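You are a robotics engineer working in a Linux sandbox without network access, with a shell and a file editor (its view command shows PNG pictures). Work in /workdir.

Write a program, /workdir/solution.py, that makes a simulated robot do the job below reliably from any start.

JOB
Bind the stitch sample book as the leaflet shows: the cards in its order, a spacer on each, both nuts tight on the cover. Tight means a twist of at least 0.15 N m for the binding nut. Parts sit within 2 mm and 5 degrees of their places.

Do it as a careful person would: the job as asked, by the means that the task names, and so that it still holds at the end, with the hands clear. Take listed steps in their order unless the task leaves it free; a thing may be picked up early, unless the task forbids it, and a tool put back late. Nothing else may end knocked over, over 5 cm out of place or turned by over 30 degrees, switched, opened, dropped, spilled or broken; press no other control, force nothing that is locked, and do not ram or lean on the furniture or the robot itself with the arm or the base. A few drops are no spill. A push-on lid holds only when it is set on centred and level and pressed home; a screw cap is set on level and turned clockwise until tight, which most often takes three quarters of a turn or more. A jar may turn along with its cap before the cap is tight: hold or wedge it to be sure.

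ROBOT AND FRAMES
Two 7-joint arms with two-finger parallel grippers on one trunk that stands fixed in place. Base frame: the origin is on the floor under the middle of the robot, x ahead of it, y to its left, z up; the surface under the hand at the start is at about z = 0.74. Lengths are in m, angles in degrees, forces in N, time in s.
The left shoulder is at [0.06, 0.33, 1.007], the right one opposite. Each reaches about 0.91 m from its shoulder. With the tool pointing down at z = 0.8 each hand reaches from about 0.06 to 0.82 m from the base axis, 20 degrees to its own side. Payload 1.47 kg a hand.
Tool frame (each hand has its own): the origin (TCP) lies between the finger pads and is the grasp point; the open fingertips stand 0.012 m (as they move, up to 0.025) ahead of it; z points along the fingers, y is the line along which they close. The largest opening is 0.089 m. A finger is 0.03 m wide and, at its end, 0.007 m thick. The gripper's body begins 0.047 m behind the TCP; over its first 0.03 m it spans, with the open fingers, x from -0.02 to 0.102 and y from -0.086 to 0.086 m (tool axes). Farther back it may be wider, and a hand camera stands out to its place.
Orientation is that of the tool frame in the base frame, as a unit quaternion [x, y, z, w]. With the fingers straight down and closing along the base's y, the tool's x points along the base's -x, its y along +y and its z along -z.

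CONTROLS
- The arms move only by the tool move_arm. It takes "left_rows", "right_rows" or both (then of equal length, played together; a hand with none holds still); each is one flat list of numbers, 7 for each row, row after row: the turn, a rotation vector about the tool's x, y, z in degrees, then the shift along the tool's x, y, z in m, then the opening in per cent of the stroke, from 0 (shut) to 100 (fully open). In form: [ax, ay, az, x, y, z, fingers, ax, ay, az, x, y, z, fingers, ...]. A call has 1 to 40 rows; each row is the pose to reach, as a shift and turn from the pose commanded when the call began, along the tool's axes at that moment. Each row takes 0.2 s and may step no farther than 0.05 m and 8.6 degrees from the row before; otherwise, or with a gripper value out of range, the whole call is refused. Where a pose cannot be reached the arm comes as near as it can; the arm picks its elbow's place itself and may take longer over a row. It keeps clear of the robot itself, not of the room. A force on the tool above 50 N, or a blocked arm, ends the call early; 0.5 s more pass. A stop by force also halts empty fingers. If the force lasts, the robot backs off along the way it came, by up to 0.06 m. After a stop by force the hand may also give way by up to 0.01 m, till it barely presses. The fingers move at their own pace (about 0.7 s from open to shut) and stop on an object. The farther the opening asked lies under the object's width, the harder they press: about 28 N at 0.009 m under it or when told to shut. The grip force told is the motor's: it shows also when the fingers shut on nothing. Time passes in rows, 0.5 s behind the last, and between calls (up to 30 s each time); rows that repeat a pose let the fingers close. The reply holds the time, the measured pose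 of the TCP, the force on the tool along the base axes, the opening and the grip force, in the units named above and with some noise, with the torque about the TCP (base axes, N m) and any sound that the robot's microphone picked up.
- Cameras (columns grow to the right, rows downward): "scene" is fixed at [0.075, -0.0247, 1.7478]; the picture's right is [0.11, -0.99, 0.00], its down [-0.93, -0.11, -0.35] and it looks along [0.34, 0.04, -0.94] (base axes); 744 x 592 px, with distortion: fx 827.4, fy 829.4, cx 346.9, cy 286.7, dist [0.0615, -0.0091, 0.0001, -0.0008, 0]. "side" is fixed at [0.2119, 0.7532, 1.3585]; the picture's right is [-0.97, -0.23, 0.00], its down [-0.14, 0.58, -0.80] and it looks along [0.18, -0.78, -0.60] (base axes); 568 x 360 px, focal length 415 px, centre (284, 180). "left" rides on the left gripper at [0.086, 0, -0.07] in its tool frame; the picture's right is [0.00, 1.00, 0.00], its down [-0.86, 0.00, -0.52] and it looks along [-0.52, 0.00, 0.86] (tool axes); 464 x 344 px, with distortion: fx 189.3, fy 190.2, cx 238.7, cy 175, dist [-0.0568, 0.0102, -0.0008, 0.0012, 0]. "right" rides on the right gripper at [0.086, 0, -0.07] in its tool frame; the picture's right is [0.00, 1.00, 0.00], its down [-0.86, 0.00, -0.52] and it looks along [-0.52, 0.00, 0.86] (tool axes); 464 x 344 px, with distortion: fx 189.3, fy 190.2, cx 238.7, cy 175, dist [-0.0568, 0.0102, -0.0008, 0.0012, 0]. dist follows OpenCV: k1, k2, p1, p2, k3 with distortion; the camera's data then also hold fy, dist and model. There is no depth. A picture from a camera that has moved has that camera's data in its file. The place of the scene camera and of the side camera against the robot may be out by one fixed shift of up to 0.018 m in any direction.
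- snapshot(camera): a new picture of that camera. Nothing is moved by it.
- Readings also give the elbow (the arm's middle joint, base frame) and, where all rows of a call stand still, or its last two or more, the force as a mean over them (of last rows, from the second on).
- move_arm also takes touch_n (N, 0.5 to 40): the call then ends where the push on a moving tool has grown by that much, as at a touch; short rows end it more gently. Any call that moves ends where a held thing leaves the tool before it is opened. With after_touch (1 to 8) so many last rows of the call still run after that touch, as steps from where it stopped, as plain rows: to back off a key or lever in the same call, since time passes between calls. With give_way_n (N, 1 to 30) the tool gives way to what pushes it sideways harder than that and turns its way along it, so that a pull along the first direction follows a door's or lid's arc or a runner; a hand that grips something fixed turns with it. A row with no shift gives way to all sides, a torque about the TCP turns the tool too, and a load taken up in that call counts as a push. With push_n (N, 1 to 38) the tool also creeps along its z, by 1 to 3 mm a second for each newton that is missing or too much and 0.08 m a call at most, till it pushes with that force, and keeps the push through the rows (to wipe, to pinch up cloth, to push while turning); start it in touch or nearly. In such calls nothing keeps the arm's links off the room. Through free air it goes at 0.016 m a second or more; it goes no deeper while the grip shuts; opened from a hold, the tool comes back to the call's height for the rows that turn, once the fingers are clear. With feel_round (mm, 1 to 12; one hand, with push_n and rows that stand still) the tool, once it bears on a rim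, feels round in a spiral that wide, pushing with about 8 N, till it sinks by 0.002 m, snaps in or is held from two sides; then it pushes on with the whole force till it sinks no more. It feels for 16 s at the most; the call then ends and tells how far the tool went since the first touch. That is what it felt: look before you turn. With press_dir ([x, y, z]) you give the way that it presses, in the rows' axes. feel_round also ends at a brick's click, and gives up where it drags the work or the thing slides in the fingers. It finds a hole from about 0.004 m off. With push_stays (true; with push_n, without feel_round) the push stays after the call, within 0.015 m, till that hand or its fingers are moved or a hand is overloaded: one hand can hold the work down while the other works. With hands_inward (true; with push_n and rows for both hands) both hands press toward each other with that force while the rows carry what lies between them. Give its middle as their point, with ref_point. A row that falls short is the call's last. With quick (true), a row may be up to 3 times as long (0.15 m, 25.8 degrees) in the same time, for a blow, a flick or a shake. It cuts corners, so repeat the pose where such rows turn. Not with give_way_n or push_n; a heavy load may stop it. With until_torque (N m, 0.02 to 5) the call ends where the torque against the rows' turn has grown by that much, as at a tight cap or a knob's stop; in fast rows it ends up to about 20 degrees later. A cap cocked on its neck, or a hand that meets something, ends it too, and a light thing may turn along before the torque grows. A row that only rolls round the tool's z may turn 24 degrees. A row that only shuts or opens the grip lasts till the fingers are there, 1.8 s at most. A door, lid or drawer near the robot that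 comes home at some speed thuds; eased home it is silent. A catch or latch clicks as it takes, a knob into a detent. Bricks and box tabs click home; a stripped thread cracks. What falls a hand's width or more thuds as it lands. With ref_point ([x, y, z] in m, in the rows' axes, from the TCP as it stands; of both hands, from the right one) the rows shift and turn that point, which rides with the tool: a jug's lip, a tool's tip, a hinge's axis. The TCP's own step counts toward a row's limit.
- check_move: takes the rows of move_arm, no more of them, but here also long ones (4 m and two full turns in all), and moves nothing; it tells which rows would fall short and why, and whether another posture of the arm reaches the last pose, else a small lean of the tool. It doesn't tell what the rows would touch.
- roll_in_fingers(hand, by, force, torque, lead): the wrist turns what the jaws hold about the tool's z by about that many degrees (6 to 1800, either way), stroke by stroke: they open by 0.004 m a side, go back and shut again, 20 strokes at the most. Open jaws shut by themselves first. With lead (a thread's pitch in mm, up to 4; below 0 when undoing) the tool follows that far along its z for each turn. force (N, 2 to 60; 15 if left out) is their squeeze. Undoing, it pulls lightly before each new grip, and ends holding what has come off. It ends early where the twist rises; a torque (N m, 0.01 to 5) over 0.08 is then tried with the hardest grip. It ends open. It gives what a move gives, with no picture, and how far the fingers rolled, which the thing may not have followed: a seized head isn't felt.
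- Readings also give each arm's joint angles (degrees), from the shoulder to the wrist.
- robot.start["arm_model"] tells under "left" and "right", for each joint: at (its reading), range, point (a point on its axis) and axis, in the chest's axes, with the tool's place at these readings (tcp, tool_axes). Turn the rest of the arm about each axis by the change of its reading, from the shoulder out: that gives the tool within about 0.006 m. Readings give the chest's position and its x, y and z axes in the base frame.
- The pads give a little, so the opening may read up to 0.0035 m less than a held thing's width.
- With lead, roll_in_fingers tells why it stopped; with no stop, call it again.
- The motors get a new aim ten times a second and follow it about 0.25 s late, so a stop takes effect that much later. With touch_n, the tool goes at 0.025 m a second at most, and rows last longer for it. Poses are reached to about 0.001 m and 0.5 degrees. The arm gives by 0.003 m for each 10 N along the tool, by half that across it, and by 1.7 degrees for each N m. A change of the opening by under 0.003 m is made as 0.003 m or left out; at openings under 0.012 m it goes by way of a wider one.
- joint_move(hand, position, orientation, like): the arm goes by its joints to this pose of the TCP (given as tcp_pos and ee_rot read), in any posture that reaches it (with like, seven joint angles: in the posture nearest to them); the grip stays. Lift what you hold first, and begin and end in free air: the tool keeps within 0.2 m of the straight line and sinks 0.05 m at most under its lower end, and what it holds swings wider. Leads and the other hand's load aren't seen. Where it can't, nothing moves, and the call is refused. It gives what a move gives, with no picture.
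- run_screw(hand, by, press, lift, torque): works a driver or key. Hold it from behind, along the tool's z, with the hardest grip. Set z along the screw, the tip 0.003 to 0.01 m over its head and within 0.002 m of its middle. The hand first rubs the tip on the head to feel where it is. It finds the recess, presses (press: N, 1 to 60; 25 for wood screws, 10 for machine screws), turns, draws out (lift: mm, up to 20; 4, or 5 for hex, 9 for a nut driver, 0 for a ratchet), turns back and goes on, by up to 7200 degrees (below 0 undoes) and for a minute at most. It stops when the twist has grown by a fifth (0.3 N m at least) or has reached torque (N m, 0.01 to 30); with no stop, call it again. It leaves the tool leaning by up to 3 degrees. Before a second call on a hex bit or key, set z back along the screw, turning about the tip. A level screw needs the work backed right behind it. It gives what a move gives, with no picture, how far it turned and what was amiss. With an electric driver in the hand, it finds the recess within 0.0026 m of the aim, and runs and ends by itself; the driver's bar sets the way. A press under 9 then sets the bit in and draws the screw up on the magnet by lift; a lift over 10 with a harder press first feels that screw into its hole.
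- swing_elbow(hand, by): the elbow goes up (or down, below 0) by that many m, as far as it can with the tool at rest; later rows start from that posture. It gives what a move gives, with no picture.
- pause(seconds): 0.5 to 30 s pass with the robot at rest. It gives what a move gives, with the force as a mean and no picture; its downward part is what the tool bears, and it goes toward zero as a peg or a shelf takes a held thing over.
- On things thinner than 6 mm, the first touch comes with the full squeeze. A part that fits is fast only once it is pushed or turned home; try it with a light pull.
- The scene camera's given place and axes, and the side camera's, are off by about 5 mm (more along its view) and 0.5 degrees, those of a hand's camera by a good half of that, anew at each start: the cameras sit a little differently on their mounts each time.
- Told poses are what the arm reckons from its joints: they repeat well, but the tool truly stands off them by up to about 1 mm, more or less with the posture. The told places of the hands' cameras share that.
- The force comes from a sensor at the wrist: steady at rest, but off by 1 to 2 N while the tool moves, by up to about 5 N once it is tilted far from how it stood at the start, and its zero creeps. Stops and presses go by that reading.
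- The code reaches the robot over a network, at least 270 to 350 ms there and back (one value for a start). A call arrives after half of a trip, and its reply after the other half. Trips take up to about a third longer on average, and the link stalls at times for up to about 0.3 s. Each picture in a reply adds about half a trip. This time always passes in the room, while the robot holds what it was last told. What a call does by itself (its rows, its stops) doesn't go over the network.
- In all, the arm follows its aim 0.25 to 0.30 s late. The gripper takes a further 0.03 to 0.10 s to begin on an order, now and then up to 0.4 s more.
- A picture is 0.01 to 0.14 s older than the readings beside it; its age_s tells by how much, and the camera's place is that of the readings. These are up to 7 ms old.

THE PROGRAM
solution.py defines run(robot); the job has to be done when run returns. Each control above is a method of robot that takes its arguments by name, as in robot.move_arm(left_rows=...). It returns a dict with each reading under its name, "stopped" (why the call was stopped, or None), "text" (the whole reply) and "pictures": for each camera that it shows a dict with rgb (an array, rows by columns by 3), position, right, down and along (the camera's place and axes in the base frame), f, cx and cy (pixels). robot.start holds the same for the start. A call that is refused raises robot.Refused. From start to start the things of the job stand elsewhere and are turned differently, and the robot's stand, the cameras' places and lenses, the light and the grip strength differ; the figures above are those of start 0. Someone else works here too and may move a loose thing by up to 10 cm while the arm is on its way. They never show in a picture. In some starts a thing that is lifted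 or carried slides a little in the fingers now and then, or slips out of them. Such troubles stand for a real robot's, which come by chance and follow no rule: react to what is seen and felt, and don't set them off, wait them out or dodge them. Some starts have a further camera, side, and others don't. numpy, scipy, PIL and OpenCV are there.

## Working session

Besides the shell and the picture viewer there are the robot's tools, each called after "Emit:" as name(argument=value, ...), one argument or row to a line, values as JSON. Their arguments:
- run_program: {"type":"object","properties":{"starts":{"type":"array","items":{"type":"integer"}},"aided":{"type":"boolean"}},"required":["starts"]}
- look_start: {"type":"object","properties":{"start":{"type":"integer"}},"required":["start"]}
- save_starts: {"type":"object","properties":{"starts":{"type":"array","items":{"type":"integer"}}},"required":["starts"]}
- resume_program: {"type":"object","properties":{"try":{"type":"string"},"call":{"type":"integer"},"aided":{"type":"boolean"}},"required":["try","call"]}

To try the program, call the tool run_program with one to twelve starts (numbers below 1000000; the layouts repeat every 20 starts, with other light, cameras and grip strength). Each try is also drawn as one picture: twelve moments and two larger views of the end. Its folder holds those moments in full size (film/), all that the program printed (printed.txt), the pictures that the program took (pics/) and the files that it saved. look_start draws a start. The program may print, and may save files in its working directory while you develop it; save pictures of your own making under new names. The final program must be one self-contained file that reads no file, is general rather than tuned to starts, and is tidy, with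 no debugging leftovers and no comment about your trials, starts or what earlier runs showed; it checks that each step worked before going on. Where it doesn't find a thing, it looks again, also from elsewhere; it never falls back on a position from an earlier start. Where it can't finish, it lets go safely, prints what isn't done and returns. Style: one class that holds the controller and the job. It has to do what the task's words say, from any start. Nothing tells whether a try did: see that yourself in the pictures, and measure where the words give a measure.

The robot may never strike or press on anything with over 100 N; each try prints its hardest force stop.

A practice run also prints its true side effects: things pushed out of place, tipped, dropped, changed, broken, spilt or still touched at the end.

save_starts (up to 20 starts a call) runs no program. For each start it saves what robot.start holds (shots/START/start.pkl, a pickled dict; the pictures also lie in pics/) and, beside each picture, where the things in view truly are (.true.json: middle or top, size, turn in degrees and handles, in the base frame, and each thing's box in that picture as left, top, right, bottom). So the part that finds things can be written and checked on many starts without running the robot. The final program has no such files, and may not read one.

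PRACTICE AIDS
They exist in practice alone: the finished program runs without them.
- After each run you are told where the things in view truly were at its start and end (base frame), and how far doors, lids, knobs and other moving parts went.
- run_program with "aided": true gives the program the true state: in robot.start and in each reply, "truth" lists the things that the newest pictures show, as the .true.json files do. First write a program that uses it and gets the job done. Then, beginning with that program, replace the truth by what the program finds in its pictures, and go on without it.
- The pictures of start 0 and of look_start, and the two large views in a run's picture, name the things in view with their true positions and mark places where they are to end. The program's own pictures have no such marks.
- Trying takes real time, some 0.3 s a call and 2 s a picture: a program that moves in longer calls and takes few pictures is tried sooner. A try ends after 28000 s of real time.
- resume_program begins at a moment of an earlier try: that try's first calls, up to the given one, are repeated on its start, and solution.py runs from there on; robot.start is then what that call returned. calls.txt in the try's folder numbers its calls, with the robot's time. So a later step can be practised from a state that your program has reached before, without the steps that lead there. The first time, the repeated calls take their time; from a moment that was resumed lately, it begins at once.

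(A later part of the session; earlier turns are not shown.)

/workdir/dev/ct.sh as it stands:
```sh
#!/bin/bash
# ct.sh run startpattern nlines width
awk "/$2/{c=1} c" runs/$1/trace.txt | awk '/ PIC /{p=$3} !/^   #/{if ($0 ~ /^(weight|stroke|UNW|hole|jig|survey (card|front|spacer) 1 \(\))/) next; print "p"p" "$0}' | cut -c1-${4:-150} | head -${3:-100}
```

Emit:
run_program(
  starts=[1201,1205,1213,1214,1215,1216,1217,1218,1219,1220,1223,1227],
  aided=true,
)

```text
start 1201: the program ran to its end; ended at 1372 s after 580 calls; force stops 0; side effects: none; picture: runs/032_start1201/film.png
truly, at the start (base frame, m): sample card middle [0.348, -0.325, 0.758], turned -90.0 degrees; spacer strip middle [0.38, 0.07, 0.756], turned 0.0 degrees; sample card middle [0.548, 0.245, 0.758], turned -90.0 degrees; spacer strip middle [0.38, 0.015, 0.756], turned 0.0 degrees; sample card middle [0.548, -0.325, 0.758], turned -90.0 degrees; spacer strip middle [0.38, -0.04, 0.756], turned 0.0 degrees; sample card middle [0.348, 0.245, 0.758], turned -90.0 degrees; spacer strip middle [0.38, -0.095, 0.756], turned 0.0 degrees; sample card middle [0.448, 0.245, 0.758], turned -90.0 degrees; spacer strip middle [0.38, -0.15, 0.756], turned 0.0 degrees; front cover middle [0.448, -0.325, 0.756], turned -90.0 degrees; binding nut middle [0.627, 0.071, 0.746], turned 130.0 degrees; binding nut middle [0.541, -0.205, 0.752], turned 87.0 degrees; book parts board middle [0.448, -0.04, 0.747], turned -90.0 degrees; back cover middle [0.523, -0.04, 0.768], turned -90.0 degrees; sample book leaflet middle [0.769, 0.064, 0.873], turned -88.0 degrees
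truly, at the end (base frame, m): sample card middle [0.523, -0.038, 0.753], turned -91.0 degrees; spacer strip middle [0.543, -0.039, 0.76], turned 90.0 degrees; sample card middle [0.523, -0.039, 0.759], turned -90.0 degrees; spacer strip middle [0.543, -0.04, 0.766], turned 90.0 degrees; sample card middle [0.523, -0.039, 0.765], turned -90.0 degrees; spacer strip middle [0.543, -0.039, 0.778], turned 90.0 degrees; sample card middle [0.523, -0.039, 0.771], turned -90.0 degrees; spacer strip middle [0.543, -0.039, 0.772], turned 90.0 degrees; sample card middle [0.523, -0.039, 0.777], turned -91.0 degrees; spacer strip middle [0.543, -0.039, 0.754], turned -91.0 degrees; front cover middle [0.523, -0.04, 0.781], turned -90.0 degrees; binding nut middle [0.544, 0.011, 0.789], turned -16.0 degrees; binding nut middle [0.543, -0.089, 0.789], turned 34.0 degrees; teal stitched napkin middle [0.636, 0.552, 0.741], its own corners [[0.768, 0.431, 0.741], [0.759, 0.675, 0.742], [0.512, 0.668, 0.741], [0.521, 0.425, 0.743]], 100% lying open
EXP t1314 nut2: past 0.15 by 22, past 0.26 by -5; nut1: past 0.15 by 21, past 0.26 by -1
The book is bound and both nuts are tight.
wall 3008.9374165534973 epoch 1798196570.818055

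start 1205: the program ran to its end; ended at 1216 s after 521 calls; force stops 0; side effects: none; picture: runs/032_start1205/film.png
truly, at the start (base frame, m): sample card middle [0.298, -0.375, 0.758], turned -90.0 degrees; spacer strip middle [0.33, 0.02, 0.756], turned 0.0 degrees; sample card middle [0.498, 0.195, 0.758], turned -90.0 degrees; spacer strip middle [0.33, -0.035, 0.756], turned 0.0 degrees; sample card middle [0.498, -0.375, 0.758], turned -90.0 degrees; spacer strip middle [0.33, -0.09, 0.756], turned 0.0 degrees; sample card middle [0.298, 0.195, 0.758], turned -90.0 degrees; spacer strip middle [0.33, -0.145, 0.756], turned 0.0 degrees; sample card middle [0.398, 0.195, 0.758], turned -90.0 degrees; spacer strip middle [0.33, -0.2, 0.756], turned 0.0 degrees; front cover middle [0.398, -0.375, 0.756], turned -90.0 degrees; binding nut middle [0.571, 0.112, 0.746], turned -61.0 degrees; binding nut middle [0.434, -0.263, 0.752], turned 118.0 degrees; back cover middle [0.473, -0.09, 0.768], turned -90.0 degrees; book parts board middle [0.398, -0.09, 0.747], turned -90.0 degrees; sample book leaflet middle [0.72, -0.126, 0.873], turned -95.0 degrees
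truly, at the end (base frame, m): sample card middle [0.473, -0.09, 0.753], turned -90.0 degrees; spacer strip middle [0.494, -0.09, 0.772], turned 90.0 degrees; sample card middle [0.474, -0.09, 0.759], turned -90.0 degrees; spacer strip middle [0.494, -0.089, 0.778], turned -90.0 degrees; sample card middle [0.474, -0.09, 0.765], turned -90.0 degrees; spacer strip middle [0.494, -0.09, 0.766], turned -90.0 degrees; sample card middle [0.474, -0.09, 0.771], turned -90.0 degrees; sample card middle [0.474, -0.09, 0.777], turned -90.0 degrees; front cover middle [0.474, -0.09, 0.781], turned -90.0 degrees; binding nut middle [0.494, -0.04, 0.789], turned -27.0 degrees; binding nut middle [0.493, -0.14, 0.789], turned 67.0 degrees; teal stitched napkin middle [0.586, 0.502, 0.741], its own corners [[0.718, 0.38, 0.741], [0.709, 0.624, 0.742], [0.463, 0.618, 0.741], [0.471, 0.374, 0.743]], 100% lying open; book parts board middle [0.398, -0.09, 0.747], turned -90.0 degrees; back cover middle [0.474, -0.09, 0.768], turned -90.0 degrees
EXP t1147 nut2: past 0.15 by 19, past 0.26 by -3; nut1: past 0.15 by 23, past 0.26 by 3
The book is bound and both nuts are tight.
wall 2770.5811789035797 epoch 1798196571.7985756

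start 1213: the program ran to its end; ended at 981 s after 428 calls; force stops 0; side effects: none; picture: runs/032_start1213/film.png
truly, at the start (base frame, m): sample card middle [0.298, -0.225, 0.758], turned -90.0 degrees; spacer strip middle [0.33, 0.17, 0.756], turned 0.0 degrees; sample card middle [0.498, 0.345, 0.758], turned -90.0 degrees; spacer strip middle [0.33, 0.115, 0.756], turned 0.0 degrees; sample card middle [0.498, -0.225, 0.758], turned -90.0 degrees; spacer strip middle [0.33, 0.06, 0.756], turned 0.0 degrees; sample card middle [0.298, 0.345, 0.758], turned -90.0 degrees; spacer strip middle [0.33, 0.005, 0.756], turned 0.0 degrees; sample card middle [0.398, 0.345, 0.758], turned -90.0 degrees; spacer strip middle [0.33, -0.05, 0.756], turned 0.0 degrees; front cover middle [0.398, -0.225, 0.756], turned -90.0 degrees; binding nut middle [0.596, 0.272, 0.746], turned -10.0 degrees; binding nut middle [0.523, -0.104, 0.752], turned -172.0 degrees; book parts board middle [0.398, 0.06, 0.747], turned -90.0 degrees; back cover middle [0.473, 0.06, 0.768], turned -90.0 degrees; sample book leaflet middle [0.722, 0.018, 0.873], turned -88.0 degrees
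truly, at the end (base frame, m): sample card middle [0.473, 0.06, 0.753], turned -91.0 degrees; spacer strip middle [0.492, 0.06, 0.754], turned 89.0 degrees; sample card middle [0.473, 0.061, 0.759], turned -91.0 degrees; spacer strip middle [0.493, 0.06, 0.76], turned 89.0 degrees; sample card middle [0.473, 0.061, 0.765], turned -91.0 degrees; spacer strip middle [0.493, 0.061, 0.772], turned 89.0 degrees; sample card middle [0.473, 0.061, 0.771], turned -91.0 degrees; spacer strip middle [0.492, 0.06, 0.778], turned 89.0 degrees; sample card middle [0.473, 0.061, 0.777], turned -91.0 degrees; spacer strip middle [0.493, 0.061, 0.766], turned 89.0 degrees; front cover middle [0.473, 0.061, 0.781], turned -90.0 degrees; binding nut middle [0.493, 0.11, 0.789], turned -57.0 degrees; binding nut middle [0.493, 0.01, 0.789], turned 140.0 degrees; book parts board middle [0.398, 0.06, 0.747], turned -90.0 degrees; back cover middle [0.473, 0.06, 0.768], turned -91.0 degrees
EXP t913 nut2: past 0.15 by 22, past 0.26 by -1; nut1: past 0.15 by 21, past 0.26 by 0
The book is bound and both nuts are tight.
wall 2402.6970195770264 epoch 1798196572.0111778

start 1214: the program ran to its end; ended at 1086 s after 462 calls; force stops 0; side effects: none; picture: runs/032_start1214/film.png
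truly, at the start (base frame, m): sample card middle [0.448, -0.425, 0.758], turned -90.0 degrees; spacer strip middle [0.48, -0.03, 0.756], turned 0.0 degrees; sample card middle [0.648, 0.145, 0.758], turned -90.0 degrees; spacer strip middle [0.48, -0.085, 0.756], turned 0.0 degrees; sample card middle [0.648, -0.425, 0.758], turned -90.0 degrees; spacer strip middle [0.48, -0.14, 0.756], turned 0.0 degrees; sample card middle [0.448, 0.145, 0.758], turned -90.0 degrees; spacer strip middle [0.48, -0.195, 0.756], turned 0.0 degrees; sample card middle [0.548, 0.145, 0.758], turned -90.0 degrees; spacer strip middle [0.48, -0.25, 0.756], turned 0.0 degrees; front cover middle [0.548, -0.425, 0.756], turned -90.0 degrees; binding nut middle [0.647, -0.012, 0.752], turned -56.0 degrees; binding nut middle [0.657, -0.283, 0.752], turned 30.0 degrees; book parts board middle [0.548, -0.14, 0.747], turned -90.0 degrees; back cover middle [0.623, -0.14, 0.768], turned -90.0 degrees
truly, at the end (base frame, m): sample card middle [0.623, -0.139, 0.753], turned -90.0 degrees; spacer strip middle [0.644, -0.139, 0.772], turned 90.0 degrees; sample card middle [0.623, -0.138, 0.759], turned -90.0 degrees; spacer strip middle [0.644, -0.139, 0.778], turned -90.0 degrees; sample card middle [0.624, -0.139, 0.765], turned -90.0 degrees; spacer strip middle [0.643, -0.139, 0.766], turned -90.0 degrees; sample card middle [0.624, -0.139, 0.771], turned -90.0 degrees; spacer strip middle [0.644, -0.138, 0.76], turned -90.0 degrees; sample card middle [0.624, -0.139, 0.777], turned -90.0 degrees; spacer strip middle [0.643, -0.139, 0.754], turned 90.0 degrees; front cover middle [0.624, -0.139, 0.781], turned -90.0 degrees; binding nut middle [0.644, -0.089, 0.789], turned -104.0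 degrees; binding nut middle [0.643, -0.189, 0.789], turned -24.0 degrees; book parts board middle [0.548, -0.14, 0.747], turned -90.0 degrees
EXP t1027 nut2: past 0.15 by 22, past 0.26 by 0; nut1: past 0.15 by 22, past 0.26 by 2
The book is bound and both nuts are tight.
wall 2365.722421169281 epoch 1798196629.5416784

start 1215: the program ran to its end; ended at 910 s after 372 calls; force stops 0; side effects: none; picture: runs/032_start1215/film.png
truly, at the start (base frame, m): sample card middle [0.298, -0.325, 0.758], turned -90.0 degrees; spacer strip middle [0.33, 0.07, 0.756], turned 0.0 degrees; sample card middle [0.498, 0.245, 0.758], turned -90.0 degrees; spacer strip middle [0.33, 0.015, 0.756], turned 0.0 degrees; sample card middle [0.498, -0.325, 0.758], turned -90.0 degrees; spacer strip middle [0.33, -0.04, 0.756], turned 0.0 degrees; sample card middle [0.298, 0.245, 0.758], turned -90.0 degrees; spacer strip middle [0.33, -0.095, 0.756], turned 0.0 degrees; sample card middle [0.398, 0.245, 0.758], turned -90.0 degrees; spacer strip middle [0.33, -0.15, 0.756], turned 0.0 degrees; front cover middle [0.398, -0.325, 0.756], turned -90.0 degrees; binding nut middle [0.588, -0.023, 0.746], turned 124.0 degrees; binding nut middle [0.568, -0.143, 0.747], turned 78.0 degrees; back cover middle [0.473, -0.04, 0.768], turned -90.0 degrees; book parts board middle [0.398, -0.04, 0.747], turned -90.0 degrees; sample book leaflet middle [0.718, -0.04, 0.873], turned -90.0 degrees
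truly, at the end (base frame, m): sample card middle [0.473, -0.039, 0.753], turned -90.0 degrees; spacer strip middle [0.494, -0.04, 0.76], turned -90.0 degrees; sample card middle [0.473, -0.04, 0.759], turned -90.0 degrees; spacer strip middle [0.33, 0.015, 0.756], turned 0.0 degrees; sample card middle [0.474, -0.04, 0.765], turned -90.0 degrees; spacer strip middle [0.494, -0.039, 0.754], turned -90.0 degrees; sample card middle [0.298, 0.245, 0.758], turned -90.0 degrees; spacer strip middle [0.33, -0.095, 0.756], turned 0.0 degrees; sample card middle [0.398, 0.245, 0.758], turned -90.0 degrees; spacer strip middle [0.433, 0.12, 0.747], turned 179.0 degrees; front cover middle [0.403, -0.352, 0.756], turned -86.0 degrees; binding nut middle [0.588, -0.023, 0.746], turned 124.0 degrees; binding nut middle [0.568, -0.143, 0.747], turned 78.0 degrees; teal stitched napkin middle [0.586, 0.552, 0.741], its own corners [[0.718, 0.43, 0.741], [0.709, 0.674, 0.742], [0.463, 0.668, 0.741], [0.471, 0.424, 0.743]], 100% lying open; book parts board middle [0.398, -0.04, 0.747], turned -90.0 degrees
Stopped because a spacer would not go onto the posts. Not done: spacer 3, card 4, spacer 4, card 5, spacer 5, the front cover, the first nut, the second nut, tr
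wall 1565.8080077171326 epoch 1798196635.2885249

start 1216: the program ran to its end; ended at 1077 s after 470 calls; force stops 0; side effects: none; picture: runs/032_start1216/film.png
truly, at the start (base frame, m): sample card middle [0.348, -0.375, 0.758], turned -90.0 degrees; spacer strip middle [0.38, 0.02, 0.756], turned 0.0 degrees; sample card middle [0.548, 0.195, 0.758], turned -90.0 degrees; spacer strip middle [0.38, -0.035, 0.756], turned 0.0 degrees; sample card middle [0.548, -0.375, 0.758], turned -90.0 degrees; spacer strip middle [0.38, -0.09, 0.756], turned 0.0 degrees; sample card middle [0.348, 0.195, 0.758], turned -90.0 degrees; spacer strip middle [0.38, -0.145, 0.756], turned 0.0 degrees; sample card middle [0.448, 0.195, 0.758], turned -90.0 degrees; spacer strip middle [0.38, -0.2, 0.756], turned 0.0 degrees; front cover middle [0.448, -0.375, 0.756], turned -90.0 degrees; binding nut middle [0.592, -0.075, 0.752], turned -163.0 degrees; binding nut middle [0.483, -0.234, 0.752], turned -107.0 degrees; book parts board middle [0.448, -0.09, 0.747], turned -90.0 degrees; back cover middle [0.523, -0.09, 0.768], turned -90.0 degrees; sample book leaflet middle [0.771, -0.101, 0.873], turned -100.0 degrees
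truly, at the end (base frame, m): sample card middle [0.523, -0.09, 0.753], turned -90.0 degrees; spacer strip middle [0.543, -0.09, 0.772], turned -90.0 degrees; sample card middle [0.524, -0.091, 0.759], turned -90.0 degrees; spacer strip middle [0.544, -0.09, 0.778], turned -90.0 degrees; sample card middle [0.523, -0.09, 0.765], turned -90.0 degrees; spacer strip middle [0.543, -0.091, 0.766], turned 90.0 degrees; sample card middle [0.523, -0.09, 0.771], turned -90.0 degrees; spacer strip middle [0.543, -0.091, 0.76], turned 90.0 degrees; sample card middle [0.524, -0.09, 0.777], turned -90.0 degrees; spacer strip middle [0.543, -0.09, 0.754], turned 90.0 degrees; front cover middle [0.523, -0.091, 0.781], turned -90.0 degrees; binding nut middle [0.544, -0.04, 0.789], turned 153.0 degrees; binding nut middle [0.543, -0.14, 0.789], turned -162.0 degrees; book parts board middle [0.448, -0.09, 0.747], turned -90.0 degrees; teal stitched napkin middle [0.636, 0.502, 0.741], its own corners [[0.768, 0.38, 0.741], [0.759, 0.624, 0.742], [0.513, 0.618, 0.741], [0.521, 0.374, 0.743]], 100% lying open; back cover middle [0.523, -0.09, 0.768], turned -90.0 degrees
EXP t1020 nut2: past 0.15 by 21, past 0.26 by 1; nut1: past 0.15 by 23, past 0.26 by 0
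The book is bound and both nuts are tight.
wall 2473.038642168045 epoch 1798196631.2619615

start 1217: the program ran to its end; ended at 758 s after 316 calls; force stops 0; side effects: none; picture: runs/032_start1217/film.png
truly, at the start (base frame, m): sample card middle [0.448, -0.225, 0.758], turned -90.0 degrees; spacer strip middle [0.48, 0.17, 0.756], turned 0.0 degrees; sample card middle [0.648, 0.345, 0.758], turned -90.0 degrees; spacer strip middle [0.48, 0.115, 0.756], turned 0.0 degrees; sample card middle [0.648, -0.225, 0.758], turned -90.0 degrees; spacer strip middle [0.48, 0.06, 0.756], turned 0.0 degrees; sample card middle [0.448, 0.345, 0.758], turned -90.0 degrees; spacer strip middle [0.48, 0.005, 0.756], turned 0.0 degrees; sample card middle [0.548, 0.345, 0.758], turned -90.0 degrees; spacer strip middle [0.48, -0.05, 0.756], turned 0.0 degrees; front cover middle [0.548, -0.225, 0.756], turned -90.0 degrees; binding nut middle [0.692, 0.071, 0.752], turned 116.0 degrees; binding nut middle [0.734, -0.153, 0.746], turned 103.0 degrees; book parts board middle [0.548, 0.06, 0.747], turned -90.0 degrees; back cover middle [0.623, 0.06, 0.768], turned -90.0 degrees
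truly, at the end (base frame, m): sample card middle [0.592, 0.066, 0.753], turned -84.0 degrees; spacer strip middle [0.48, 0.17, 0.756], turned 0.0 degrees; sample card middle [0.648, 0.345, 0.758], turned -90.0 degrees; spacer strip middle [0.48, 0.115, 0.756], turned 0.0 degrees; sample card middle [0.648, -0.225, 0.758], turned -90.0 degrees; spacer strip middle [0.48, 0.06, 0.756], turned 1.0 degrees; sample card middle [0.448, 0.345, 0.758], turned -90.0 degrees; spacer strip middle [0.48, 0.005, 0.756], turned 0.0 degrees; sample card middle [0.548, 0.345, 0.758], turned -90.0 degrees; spacer strip middle [0.48, -0.05, 0.756], turned 0.0 degrees; front cover middle [0.548, -0.225, 0.756], turned -90.0 degrees; binding nut middle [0.692, 0.071, 0.752], turned 116.0 degrees; binding nut middle [0.734, -0.153, 0.746], turned 103.0 degrees
Stopped because a card would not go onto the posts. Not done: card 1, spacer 1, card 2, spacer 2, card 3, spacer 3, card 4, spacer 4, card 5, spacer 5, the fron
wall 1278.5929534435272 epoch 1798196603.4736025

start 1218: the program ran to its end; ended at 1304 s after 568 calls; force stops 0; side effects: none; picture: runs/032_start1218/film.png
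truly, at the start (base frame, m): sample card middle [0.448, -0.275, 0.758], turned -90.0 degrees; spacer strip middle [0.48, 0.12, 0.756], turned 0.0 degrees; sample card middle [0.648, 0.295, 0.758], turned -90.0 degrees; spacer strip middle [0.48, 0.065, 0.756], turned 0.0 degrees; sample card middle [0.648, -0.275, 0.758], turned -90.0 degrees; spacer strip middle [0.48, 0.01, 0.756], turned 0.0 degrees; sample card middle [0.448, 0.295, 0.758], turned -90.0 degrees; spacer strip middle [0.48, -0.045, 0.756], turned 0.0 degrees; sample card middle [0.548, 0.295, 0.758], turned -90.0 degrees; spacer strip middle [0.48, -0.1, 0.756], turned 0.0 degrees; front cover middle [0.548, -0.275, 0.756], turned -90.0 degrees; binding nut middle [0.714, 0.033, 0.75], turned -117.0 degrees; binding nut middle [0.679, -0.161, 0.752], turned -21.0 degrees; book parts board middle [0.548, 0.01, 0.747], turned -90.0 degrees; back cover middle [0.623, 0.01, 0.768], turned -90.0 degrees
truly, at the end (base frame, m): sample card middle [0.624, 0.011, 0.753], turned -90.0 degrees; spacer strip middle [0.644, 0.011, 0.76], turned 91.0 degrees; sample card middle [0.624, 0.011, 0.759], turned -89.0 degrees; spacer strip middle [0.644, 0.012, 0.772], turned 90.0 degrees; sample card middle [0.625, 0.011, 0.765], turned -90.0 degrees; spacer strip middle [0.644, 0.011, 0.778], turned 90.0 degrees; spacer strip middle [0.644, 0.011, 0.766], turned 90.0 degrees; sample card middle [0.624, 0.011, 0.777], turned -90.0 degrees; spacer strip middle [0.644, 0.011, 0.754], turned 90.0 degrees; front cover middle [0.624, 0.011, 0.781], turned -90.0 degrees; binding nut middle [0.644, 0.061, 0.789], turned -160.0 degrees; binding nut middle [0.644, -0.039, 0.789], turned -70.0 degrees
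EXP t1231 nut2: past 0.15 by 22, past 0.26 by 0; nut1: past 0.15 by 26, past 0.26 by 0
The book is bound and both nuts are tight.
wall 2773.1211545467377 epoch 1798196604.8269048

start 1219: the program ran to its end; ended at 1017 s after 429 calls; force stops 0; side effects: none; picture: runs/032_start1219/film.png
truly, at the start (base frame, m): sample card middle [0.298, -0.425, 0.758], turned -90.0 degrees; spacer strip middle [0.33, -0.03, 0.756], turned 0.0 degrees; sample card middle [0.498, 0.145, 0.758], turned -90.0 degrees; spacer strip middle [0.33, -0.085, 0.756], turned 0.0 degrees; sample card middle [0.498, -0.425, 0.758], turned -90.0 degrees; spacer strip middle [0.33, -0.14, 0.756], turned 0.0 degrees; sample card middle [0.298, 0.145, 0.758], turned -90.0 degrees; spacer strip middle [0.33, -0.195, 0.756], turned 0.0 degrees; sample card middle [0.398, 0.145, 0.758], turned -90.0 degrees; spacer strip middle [0.33, -0.25, 0.756], turned 0.0 degrees; front cover middle [0.398, -0.425, 0.756], turned -90.0 degrees; binding nut middle [0.553, -0.055, 0.752], turned -15.0 degrees; binding nut middle [0.385, -0.285, 0.752], turned -8.0 degrees; back cover middle [0.473, -0.14, 0.768], turned -90.0 degrees; book parts board middle [0.398, -0.14, 0.747], turned -90.0 degrees; sample book leaflet middle [0.71, -0.154, 0.873], turned -96.0 degrees
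truly, at the end (base frame, m): sample card middle [0.473, -0.14, 0.753], turned -89.0 degrees; spacer strip middle [0.493, -0.139, 0.772], turned -89.0 degrees; sample card middle [0.474, -0.14, 0.759], turned -89.0 degrees; spacer strip middle [0.494, -0.139, 0.778], turned -89.0 degrees; sample card middle [0.473, -0.14, 0.765], turned -89.0 degrees; spacer strip middle [0.494, -0.14, 0.766], turned -89.0 degrees; sample card middle [0.473, -0.14, 0.771], turned -89.0 degrees; spacer strip middle [0.494, -0.14, 0.76], turned -89.0 degrees; sample card middle [0.473, -0.14, 0.777], turned -89.0 degrees; spacer strip middle [0.493, -0.14, 0.754], turned -89.0 degrees; front cover middle [0.474, -0.139, 0.781], turned -89.0 degrees; binding nut middle [0.493, -0.089, 0.789], turned 18.0 degrees; binding nut middle [0.494, -0.189, 0.789], turned -73.0 degrees; book parts board middle [0.398, -0.14, 0.747], turned -90.0 degrees; teal stitched napkin middle [0.586, 0.452, 0.741], its own corners [[0.718, 0.33, 0.741], [0.709, 0.574, 0.742], [0.463, 0.568, 0.741], [0.471, 0.324, 0.743]], 100% lying open; back cover middle [0.473, -0.14, 0.768], turned -89.0 degrees
EXP t945 nut2: past 0.15 by 24, past 0.26 by 0; nut1: past 0.15 by 22, past 0.26 by -1
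The book is bound and both nuts are tight.
wall 2334.822343826294 epoch 1798196604.4165025

start 1220: the program ran to its end; ended at 1357 s after 599 calls; force stops 0; side effects: none; picture: runs/032_start1220/film.png
truly, at the start (base frame, m): sample card middle [0.348, -0.275, 0.758], turned -90.0 degrees; spacer strip middle [0.38, 0.12, 0.756], turned 0.0 degrees; sample card middle [0.548, 0.295, 0.758], turned -90.0 degrees; spacer strip middle [0.38, 0.065, 0.756], turned 0.0 degrees; sample card middle [0.548, -0.275, 0.758], turned -90.0 degrees; spacer strip middle [0.38, 0.01, 0.756], turned 0.0 degrees; sample card middle [0.348, 0.295, 0.758], turned -90.0 degrees; spacer strip middle [0.38, -0.045, 0.756], turned 0.0 degrees; sample card middle [0.448, 0.295, 0.758], turned -90.0 degrees; spacer strip middle [0.38, -0.1, 0.756], turned 0.0 degrees; front cover middle [0.448, -0.275, 0.756], turned -90.0 degrees; binding nut middle [0.604, 0.235, 0.752], turned -105.0 degrees; binding nut middle [0.335, -0.134, 0.752], turned -99.0 degrees; book parts board middle [0.448, 0.01, 0.747], turned -90.0 degrees; back cover middle [0.523, 0.01, 0.768], turned -90.0 degrees; sample book leaflet middle [0.747, -0.022, 0.873], turned -90.0 degrees
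truly, at the end (base frame, m): sample card middle [0.523, 0.011, 0.753], turned -90.0 degrees; spacer strip middle [0.544, 0.011, 0.76], turned -90.0 degrees; sample card middle [0.523, 0.012, 0.759], turned -90.0 degrees; spacer strip middle [0.544, 0.011, 0.772], turned -90.0 degrees; sample card middle [0.524, 0.011, 0.765], turned -90.0 degrees; spacer strip middle [0.544, 0.012, 0.778], turned -90.0 degrees; sample card middle [0.524, 0.011, 0.771], turned -90.0 degrees; spacer strip middle [0.543, 0.011, 0.766], turned -90.0 degrees; sample card middle [0.524, 0.011, 0.777], turned -90.0 degrees; spacer strip middle [0.544, 0.011, 0.754], turned 90.0 degrees; front cover middle [0.524, 0.011, 0.781], turned -90.0 degrees; binding nut middle [0.544, 0.061, 0.789], turned -73.0 degrees; binding nut middle [0.543, -0.039, 0.789], turned -150.0 degrees
EXP t1289 nut2: past 0.15 by 25, past 0.26 by 0; nut1: past 0.15 by 23, past 0.26 by 1
The book is bound and both nuts are tight.
wall 2866.3926792144775 epoch 1798196635.0691216

start 1223: the program ran to its end; ended at 1087 s after 486 calls; force stops 0; side effects: none; picture: runs/032_start1223/film.png
truly, at the start (base frame, m): sample card middle [0.398, -0.275, 0.758], turned -90.0 degrees; spacer strip middle [0.43, 0.12, 0.756], turned 0.0 degrees; sample card middle [0.598, 0.295, 0.758], turned -90.0 degrees; spacer strip middle [0.43, 0.065, 0.756], turned 0.0 degrees; sample card middle [0.598, -0.275, 0.758], turned -90.0 degrees; spacer strip middle [0.43, 0.01, 0.756], turned 0.0 degrees; sample card middle [0.398, 0.295, 0.758], turned -90.0 degrees; spacer strip middle [0.43, -0.045, 0.756], turned 0.0 degrees; sample card middle [0.498, 0.295, 0.758], turned -90.0 degrees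; spacer strip middle [0.43, -0.1, 0.756], turned 0.0 degrees; front cover middle [0.498, -0.275, 0.756], turned -90.0 degrees; binding nut middle [0.615, 0.172, 0.752], turned 36.0 degrees; binding nut middle [0.345, -0.16, 0.752], turned 28.0 degrees; book parts board middle [0.498, 0.01, 0.747], turned -90.0 degrees; back cover middle [0.573, 0.01, 0.768], turned -90.0 degrees; sample book leaflet middle [0.798, -0.007, 0.873], turned -84.0 degrees
truly, at the end (base frame, m): sample card middle [0.574, 0.009, 0.753], turned -90.0 degrees; spacer strip middle [0.594, 0.01, 0.76], turned 90.0 degrees; sample card middle [0.574, 0.01, 0.759], turned -90.0 degrees; spacer strip middle [0.593, 0.01, 0.772], turned 90.0 degrees; sample card middle [0.573, 0.009, 0.765], turned -90.0 degrees; spacer strip middle [0.593, 0.011, 0.778], turned 90.0 degrees; sample card middle [0.574, 0.011, 0.771], turned -90.0 degrees; spacer strip middle [0.594, 0.009, 0.766], turned -90.0 degrees; sample card middle [0.574, 0.011, 0.777], turned -90.0 degrees; spacer strip middle [0.594, 0.009, 0.754], turned -90.0 degrees; front cover middle [0.574, 0.01, 0.781], turned -90.0 degrees; binding nut middle [0.593, -0.04, 0.789], turned -11.0 degrees; binding nut middle [0.594, 0.06, 0.789], turned 127.0 degrees
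EXP t1018 nut2: past 0.15 by 21, past 0.26 by 2; nut1: past 0.15 by 26, past 0.26 by 2
The book is bound and both nuts are tight.
wall 2597.9714765548706 epoch 1798196571.1548445

start 1227: the program ran to its end; ended at 1163 s after 486 calls; force stops 0; side effects: none; picture: runs/032_start1227/film.png
truly, at the start (base frame, m): sample card middle [0.398, -0.325, 0.758], turned -90.0 degrees; spacer strip middle [0.43, 0.07, 0.756], turned 0.0 degrees; sample card middle [0.598, 0.245, 0.758], turned -90.0 degrees; spacer strip middle [0.43, 0.015, 0.756], turned 0.0 degrees; sample card middle [0.598, -0.325, 0.758], turned -90.0 degrees; spacer strip middle [0.43, -0.04, 0.756], turned 0.0 degrees; sample card middle [0.398, 0.245, 0.758], turned -90.0 degrees; spacer strip middle [0.43, -0.095, 0.756], turned 0.0 degrees; sample card middle [0.498, 0.245, 0.758], turned -90.0 degrees; spacer strip middle [0.43, -0.15, 0.756], turned 0.0 degrees; front cover middle [0.498, -0.325, 0.756], turned -90.0 degrees; binding nut middle [0.638, 0.103, 0.752], turned 37.0 degrees; binding nut middle [0.646, -0.213, 0.752], turned 67.0 degrees; book parts board middle [0.498, -0.04, 0.747], turned -90.0 degrees; back cover middle [0.573, -0.04, 0.768], turned -90.0 degrees; sample book leaflet middle [0.82, -0.121, 0.873], turned -92.0 degrees
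truly, at the end (base frame, m): sample card middle [0.573, -0.04, 0.753], turned -90.0 degrees; spacer strip middle [0.593, -0.04, 0.76], turned -90.0 degrees; sample card middle [0.574, -0.04, 0.759], turned -91.0 degrees; spacer strip middle [0.593, -0.04, 0.778], turned -90.0 degrees; sample card middle [0.573, -0.04, 0.765], turned -90.0 degrees; spacer strip middle [0.594, -0.04, 0.772], turned -90.0 degrees; sample card middle [0.573, -0.04, 0.771], turned -90.0 degrees; spacer strip middle [0.593, -0.04, 0.766], turned 90.0 degrees; sample card middle [0.574, -0.04, 0.777], turned -91.0 degrees; spacer strip middle [0.593, -0.04, 0.754], turned 90.0 degrees; front cover middle [0.573, -0.041, 0.781], turned -90.0 degrees; binding nut middle [0.592, -0.091, 0.789], turned -11.0 degrees; binding nut middle [0.593, 0.009, 0.789], turned -69.0 degrees
EXP t1087 nut2: past 0.15 by 19, past 0.26 by 0; nut1: past 0.15 by 22, past 0.26 by 0
The book is bound and both nuts are tight.
wall 2653.3673961162567 epoch 1798196604.004833
```

```bash
cd /workdir && cp solution_final_v7.py solution.py; dev/ct.sh 032_start1217 "STAGE ready" 400 170 | grep -vE "survey (nut|front|spacer)" | head -90
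```

```text
p STAGE ready 95.0 166 33
p10 survey card 1 ((1 [448.3 -224.1 759.5 | -0.13 -0.36 -90.01] 0))
p10 plan (right True False 0.2146  [0.0 0.0 15.6 | 0.00 -0.00 180.00])
p11 held card 0.9 [-0.1 -0.3 -0.3 | 0.59 -0.38 -0.02] [611.1 61.2 810.7 | 0.36 -0.75 -90.06]
p14 survey card 3 ((0.83 [628.4 60.9 776.3 | 40.56 -40.65 -83.24] 52))
p14 plan (right True True -13.53 A [0.0 26.1 18.9 | 0.04 78.94 161.75])
p14 aside [159.3 0.0 12.4 | 20.73 -20.87 -88.04]
p17 survey card 3 ((0.97 [624.4 -120.5 750.8 | -0.72 0.55 179.72] 1) (0.93 [648.8 -224.4 759.9 | 0.77 -0.80 -90.03] 1))
p17 plan (right True True -0.6732 S [26.1 0.0 20.4 | -0.00 6.00 0.00])
p18 held card 0.91 [0.0 -0.4 -0.6 | 0.77 0.21 -0.09] [610.6 61.0 810.2 | 0.71 -0.58 -89.98]
p19 held card 0.88 [0.0 0.0 -0.0 | -0.07 -0.26 -0.02] [611.1 60.8 810.8 | -0.40 -0.10 -90.34]
p20 held card 0.86 [0.0 -0.0 -0.2 | 0.27 -0.23 -0.01] [611.1 61.0 810.1 | 0.15 -0.61 -90.01]
p21 held card 0.82 [1.5 -0.0 -0.0 | 0.49 0.20 -0.00] [625.2 59.5 790.0 | 0.66 -0.15 -90.11]
p21 REFERENCE 2 -0.2
p21 pressed 0 0 2.1
p21 pressed 0 0 2
p21 pressed 0 0 2
p24 survey card 3 ((0.99 [626.0 60.7 754.8 | 1.72 0.37 -90.04] 2))
p24 plan (left True True -11.33  [-24.4 0.3 15.8 | -0.86 -1.33 0.01])
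p24 REFERENCE 2.2 0.2
p24 pressed 0 0 1.9
p24 pressed 0 0 1.8
p24 pressed 0 0 2
p27 survey card 3 ((0.99 [617.7 56.9 754.6 | 1.77 0.40 -80.68] 2))
p27 plan (left True True -10.76 S [-2.4 0.3 18.4 | -1.00 -7.33 0.06])
p28 held card 0.99 [0.7 0.2 0.1 | -0.44 0.37 -0.34] [610.8 60.0 809.0 | -0.20 0.53 -89.95]
p29 held card 0.46 [10.8 0.1 0.1 | -0.15 26.79 0.41] [622.6 49.7 788.1 | 20.80 21.03 -87.75]
p32 survey card 3 ((0.98 [603.0 57.3 755.2 | 6.10 -6.30 -84.28] 8))
p32 plan (left True True -9.508 ASB [-2.0 2.5 16.5 | -7.98 -5.48 0.38])
p32 push [  5.79 -59.72   0.  ] 0.04062 [-95.0 -0.7 -4.8 | -7.98 0.51 -0.04]
p35 survey card 3 ((1 [602.0 43.9 754.6 | 1.54 0.33 -85.43] 1))
p35 plan (left True True -6.816 SB [1.7 0.3 20.1 | -0.83 4.83 -0.03])
p35 push [  4.79 -59.81   0.  ] 4.751 [-95.0 -28.0 -1.4 | -0.83 -1.17 0.01]
p38 survey card 3 ((0.99 [616.8 5.3 755.0 | 1.72 0.21 -73.58] 2))
p38 plan (right True True -9.705 AS [59.5 0.4 17.2 | 7.66 1.83 179.78])
p38 aside [180.0 -119.9 7.2 | -3.14 -4.84 -89.64]
p41 survey card 3 ((0.96 [503.0 -119.7 750.3 | 0.48 -1.18 -179.22] 1))
p41 plan (right True True -0.9473 S [2.1 0.0 20.4 | 9.42 -0.00 179.75])
p42 held card 0.95 [-0.0 -0.4 -0.2 | 0.18 -0.16 -0.11] [611.0 60.9 810.2 | 0.27 -0.25 -90.14]
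p45 survey card 3 ((0.64 [608.0 57.7 754.1 | 8.10 -5.16 -81.11] 9))
p45 plan (right True True -5.577 ASB [1.8 2.7 16.0 | 7.43 13.66 178.96])
p45 push [-9.19 59.29  0.  ] 1.557 [95.0 -0.2 -1.4 | 1.95 -13.70 -179.37]
p48 survey card 3 ((0.69 [604.8 74.7 754.2 | 11.71 -11.85 -80.35] 15))
p48 plan (right True True -4.952 ASB [2.6 4.0 13.1 | 11.28 23.73 177.09])
p48 push [-9.35 59.27  0.  ] 1.71 [94.9 -1.4 -5.3 | 2.01 23.88 178.22]
p51 survey card 3 ((0.99 [593.9 97.9 754.6 | 5.62 -6.21 -78.95] 8))
p51 plan (left True True -7.425 AS [58.3 2.3 15.5 | -7.64 1.12 -0.07])
p51 push [ 11.29 -58.93   0.  ] 1.046 [-95.1 -0.4 -3.3 | -7.64 1.12 -0.07]
p54 survey card 3 ((0.9 [593.3 70.3 753.2 | 7.07 -6.60 -82.23] 9))
p54 plan (left True True -7.46 ASB [37.9 2.7 16.1 | -8.85 -5.70 0.44])
p57 survey card 3 ((0.98 [593.3 70.0 754.1 | 6.09 -6.44 -82.25] 8))
p57 plan (left True True -7.341 ASB [-63.1 2.7 17.5 | -8.05 -13.22 0.93])
p57 push [  7.88 -59.48   0.  ] 0.7107 [-95.1 13.3 -4.7 | -8.09 0.76 -0.05]
p60 survey card 3 ((0.98 [592.1 66.0 753.8 | 6.16 -6.25 -83.92] 8))
p60 plan (left True True -6.755 ASB [14.3 2.6 16.7 | -7.99 6.46 -0.45])
p63 survey card 3 ((0.99 [592.0 65.9 753.6 | 6.14 -6.17 -83.92] 8))
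p63 plan (left True True -6.445 ASB [-55.7 2.5 16.7 | -7.93 6.42 -0.45])
p63 Stopped because a card would not go onto the posts. Not done: card 1, spacer 1, card 2, spacer 2, card 3, spacer 3, card 4, spacer 4, card 5, spacer 5, the front cove
p63 wall 1278.5929534435272 epoch 1798196603.4736025
```

```bash
cd /workdir && dev/ct.sh 032_start1215 "STAGE ready" 400 150 | awk '/DROPPING/{c=1} c' | grep -vE "survey (nut|front|card)" | head -90
```

```text
p22 DROPPING 1 t284
p22 INJECTED drop at row 13 of 15
p23 held spacer 0.46 [14.4 0.6 -4.4 | -0.24 -28.48 0.94] [481.9 -54.9 805.1 | -22.72 -22.10 -87.09]
p26 survey spacer 3 ((0.98 [330.2 15.5 758.5 | 0.85 -0.20 0.06] 1) (0.98 [329.9 -39.5 758.5 | -2.54 -0.27 0.06] 3) (0.87 [483.1 -39.4 759.2 | 12.16 12
p26 plan (right True True -6.729 ASB [-2.6 6.3 21.0 | -15.58 -6.08 0.83])
p26 push [ 0.07 60.    0.  ] 3.657 [-95.0 7.7 -1.0 | -15.60 -0.11 0.02]
p29 survey spacer 3 ((1 [329.9 15.5 758.0 | -1.61 -0.10 -0.11] 2) (0.99 [330.0 70.5 757.9 | -0.08 0.04 -0.11] 0) (0.98 [329.6 -39.5 758.1 | -2.80 -0.2
p29 plan (right True True -6.379 ASB [2.4 6.7 20.6 | -16.94 5.76 -0.86])
p29 push [ 0.63 60.    0.  ] 3.511 [-95.0 7.7 -1.0 | -16.96 -0.20 0.03]
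p32 survey spacer 3 ((1 [330.0 70.4 758.1 | 0.19 -0.20 0.01] 0) (1 [329.7 15.4 758.1 | -1.81 -0.16 -0.07] 2) (0.88 [483.0 -3.2 759.2 | 9.79 9.94 89.95
p32 plan (right True True -10.17 A [58.0 4.1 16.8 | -12.56 -0.05 0.01])
p32 aside [-159.7 -40.0 1.8 | 9.69 9.90 89.63]
p35 survey spacer 3 ((0.93 [433.5 119.4 750.9 | 1.18 -0.57 -0.72] 1) (0.88 [331.5 14.8 760.0 | -4.76 -0.39 0.21] 5) (0.88 [331.4 69.5 759.5 | 0.63 -3.
p35 plan (left False True -1.417  [0.1 -1.6 18.3 | -0.60 7.47 -179.83])
p38 survey spacer 3 ((0.99 [432.9 119.7 750.3 | -1.38 0.11 -0.55] 1) (0.92 [330.1 69.3 759.5 | 2.38 0.26 0.01] 2) (0.9 [330.1 -95.4 760.2 | -2.35 0.39
p38 plan (left True True -1.631  [-0.1 -1.3 18.5 | 3.62 -0.31 -0.01])
p39 held spacer 0.86 [0.3 0.1 0.4 | 0.03 -0.72 -0.24] [481.8 -40.6 810.4 | -0.55 -0.69 -90.15]
p40 held spacer 0.81 [0.1 -0.2 0.3 | 0.02 -0.21 -0.01] [492.9 -40.9 789.3 | -0.31 -0.23 -90.15]
p40 pressed 1 0 3.469e-15
p41 plan (left True False 0.2535  [0.0 0.0 15.6 | -0.00 -0.00 0.00])
p42 held card 0.89 [-0.3 -0.2 0.1 | 0.02 -0.13 0.02] [460.6 -40.7 810.8 | -0.26 0.03 -90.01]
p43 held card 0.73 [0.1 -0.0 -0.2 | 0.81 -0.42 0.03] [473.8 -40.8 789.2 | 0.07 -0.91 -89.97]
p43 pressed 2 0 -0.3
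p46 survey spacer 3 ((0.98 [433.4 119.5 750.7 | 1.21 -0.54 -0.72] 1) (0.93 [330.9 69.5 759.2 | -3.26 -0.24 -0.02] 3) (0.86 [331.1 14.5 759.6 | -4.30 -
p46 plan (left True True -1.705  [0.1 -1.1 18.5 | 3.26 0.24 0.01])
p47 held spacer 0.85 [-0.7 0.0 0.4 | 0.01 0.03 -0.27] [481.5 -39.7 810.8 | 0.19 0.14 -90.22]
p48 held spacer 0.86 [0.2 -0.1 0.7 | 0.01 -0.62 -0.06] [493.8 -40.5 789.8 | -0.29 -0.35 -90.27]
p48 pressed 3 0 -0.3
p49 plan (right True False 0.2461  [0.0 0.0 15.6 | -0.00 -0.00 180.00])
p50 held card 0.64 [-0.5 -0.5 -0.0 | 1.27 0.11 0.24] [460.4 -38.8 809.5 | 1.05 -1.01 -89.83]
p51 held card 0.61 [0.1 -0.0 -0.1 | 0.63 0.15 0.02] [472.7 -38.9 788.4 | 0.66 -0.56 -89.80]
p51 pressed 4 0 -0.5
p54 survey spacer 3 ((1 [433.4 119.8 748.9 | -0.87 -0.07 -0.88] 1) (0.98 [330.5 14.9 758.8 | -0.68 0.09 -0.15] 1) (0.97 [330.4 -94.8 760.1 | -0.74 -0.
p54 plan (left False True -0.654 S [-2.5 0.0 23.8 | -0.00 -6.00 0.00])
p57 survey spacer 3 ((0.98 [433.4 119.3 751.0 | 2.62 -0.52 -0.74] 3) (0.89 [331.2 14.5 759.8 | 0.33 -6.51 -179.84] 4))
p57 plan (left False True -1.421  [-0.1 1.4 18.4 | -4.14 -0.21 0.01])
p60 survey spacer 3 ((0.97 [433.1 119.7 749.9 | -1.17 0.18 -0.56] 1) (0.9 [330.2 -95.8 759.4 | -2.71 0.13 -0.00] 3) (0.86 [330.1 14.3 759.2 | -0.85 0.
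p60 plan (left False True -0.7541 S [-2.5 0.0 23.8 | -0.00 -6.00 0.00])
p63 survey spacer 3 ((0.93 [433.5 119.4 750.9 | 3.74 -0.48 -0.71] 4) (0.89 [331.2 14.5 759.6 | -4.23 -0.43 0.18] 4))
p63 plan (left False True -1.417  [0.1 -1.5 18.4 | -0.66 6.65 -179.86])
p66 survey spacer 3 ((0.99 [433.1 119.6 750.0 | -1.39 0.00 -0.68] 1) (0.91 [330.2 14.3 759.2 | 0.14 0.21 -0.02] 0) (0.9 [330.2 -95.8 759.4 | -3.00 0.0
p66 plan (right False True -1.374  [-0.0 -1.1 18.6 | 3.00 -0.07 -0.00])
p69 survey spacer 3 ((0.99 [330.4 -95.3 759.1 | -0.20 0.13 -0.12] 0) (0.97 [330.3 15.0 758.1 | 0.46 0.10 -0.13] 0))
p69 plan (left False True -0.7039 S [-2.4 0.0 23.3 | -0.00 -6.00 -0.00])
p72 survey spacer 3 ((1 [433.4 119.4 750.5 | 0.59 -0.35 -0.77] 1) (0.9 [331.0 14.4 759.4 | -4.61 -0.25 0.06] 5))
p72 plan (left False True -1.42  [0.1 -1.6 18.3 | -0.39 7.24 -179.84])
p75 survey spacer 3 ((0.98 [432.9 119.5 750.3 | -1.59 -0.00 -0.66] 2) (0.92 [330.0 14.3 759.6 | -0.24 0.20 -0.03] 0) (0.9 [330.1 -95.4 760.1 | -2.92 0
p75 plan (left False True -0.7543 S [-2.5 0.0 23.8 | -0.00 -6.00 -0.00])
p78 survey spacer 3 ((0.92 [331.1 14.5 759.7 | 0.20 -7.21 -179.82] 5) (0.89 [433.6 119.5 750.7 | -2.05 -0.34 -0.81] 2))
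p78 plan (left False True -1.423  [-0.0 1.6 18.3 | -4.60 -0.13 0.01])
p81 survey spacer 3 ((0.97 [432.9 119.3 750.3 | -1.62 0.35 -0.48] 2) (0.95 [329.9 14.1 759.7 | -0.43 0.29 -0.00] 1) (0.91 [330.1 -95.6 760.2 | -2.80 0
p81 plan (left False True -0.754 S [-2.5 0.0 23.8 | -0.00 -6.00 -0.00])
p84 survey spacer 3 ((0.99 [433.4 119.5 750.7 | -0.78 -0.28 -0.74] 1) (0.88 [331.1 14.6 759.6 | -4.39 -0.26 0.04] 4))
p84 plan (left False True -1.42  [0.1 -1.5 18.4 | -0.40 6.89 -179.86])
p87 survey spacer 3 ((0.98 [433.2 119.6 750.0 | -0.74 -0.04 -0.72] 1) (0.91 [330.2 -95.7 759.7 | -2.42 0.26 -0.03] 2) (0.88 [330.3 14.2 759.4 | -0.45 
p87 plan (left False True -0.7541 S [-2.5 0.0 23.8 | -0.00 -6.00 -0.00])
p90 survey spacer 3 ((1 [433.5 119.5 750.7 | 0.29 -0.41 -0.72] 1) (0.86 [330.8 14.6 759.4 | -4.37 -0.04 -0.09] 4))
p90 plan (left False True -1.424  [0.0 -1.5 18.3 | 4.37 0.04 0.00])
p93 survey spacer 3 ((1 [433.4 119.7 749.7 | -0.73 -0.30 -0.93] 1) (0.88 [330.7 -95.6 759.8 | -3.18 0.05 -0.08] 3) (0.88 [330.6 14.4 759.0 | -0.30 -0.
p93 plan (right False True -1.374  [-0.0 -1.1 18.5 | -0.07 -5.00 179.93])
p96 survey spacer 3 ((0.99 [329.6 -95.1 758.7 | -0.12 -0.05 -0.11] 0) (0.95 [329.6 14.9 759.4 | 0.94 0.27 0.07] 1))
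p96 plan (left False True -0.704 S [-2.4 -0.0 23.3 | -0.00 -6.00 -0.00])
p99 survey spacer 3 ((0.98 [433.5 119.3 750.8 | -0.74 -0.24 -0.76] 1) (0.9 [331.0 14.5 759.8 | 0.03 5.97 179.89] 4))
p99 plan (left False True -1.425  [0.0 1.3 18.4 | 0.03 5.97 179.90])
p99 Stopped because a spacer would not go onto the posts. Not done: spacer 3, card 4, spacer 4, card 5, spacer 5, the front cover, the first nut, the 
p99 wall 1565.8080077171326 epoch 1798196635.2885249
```

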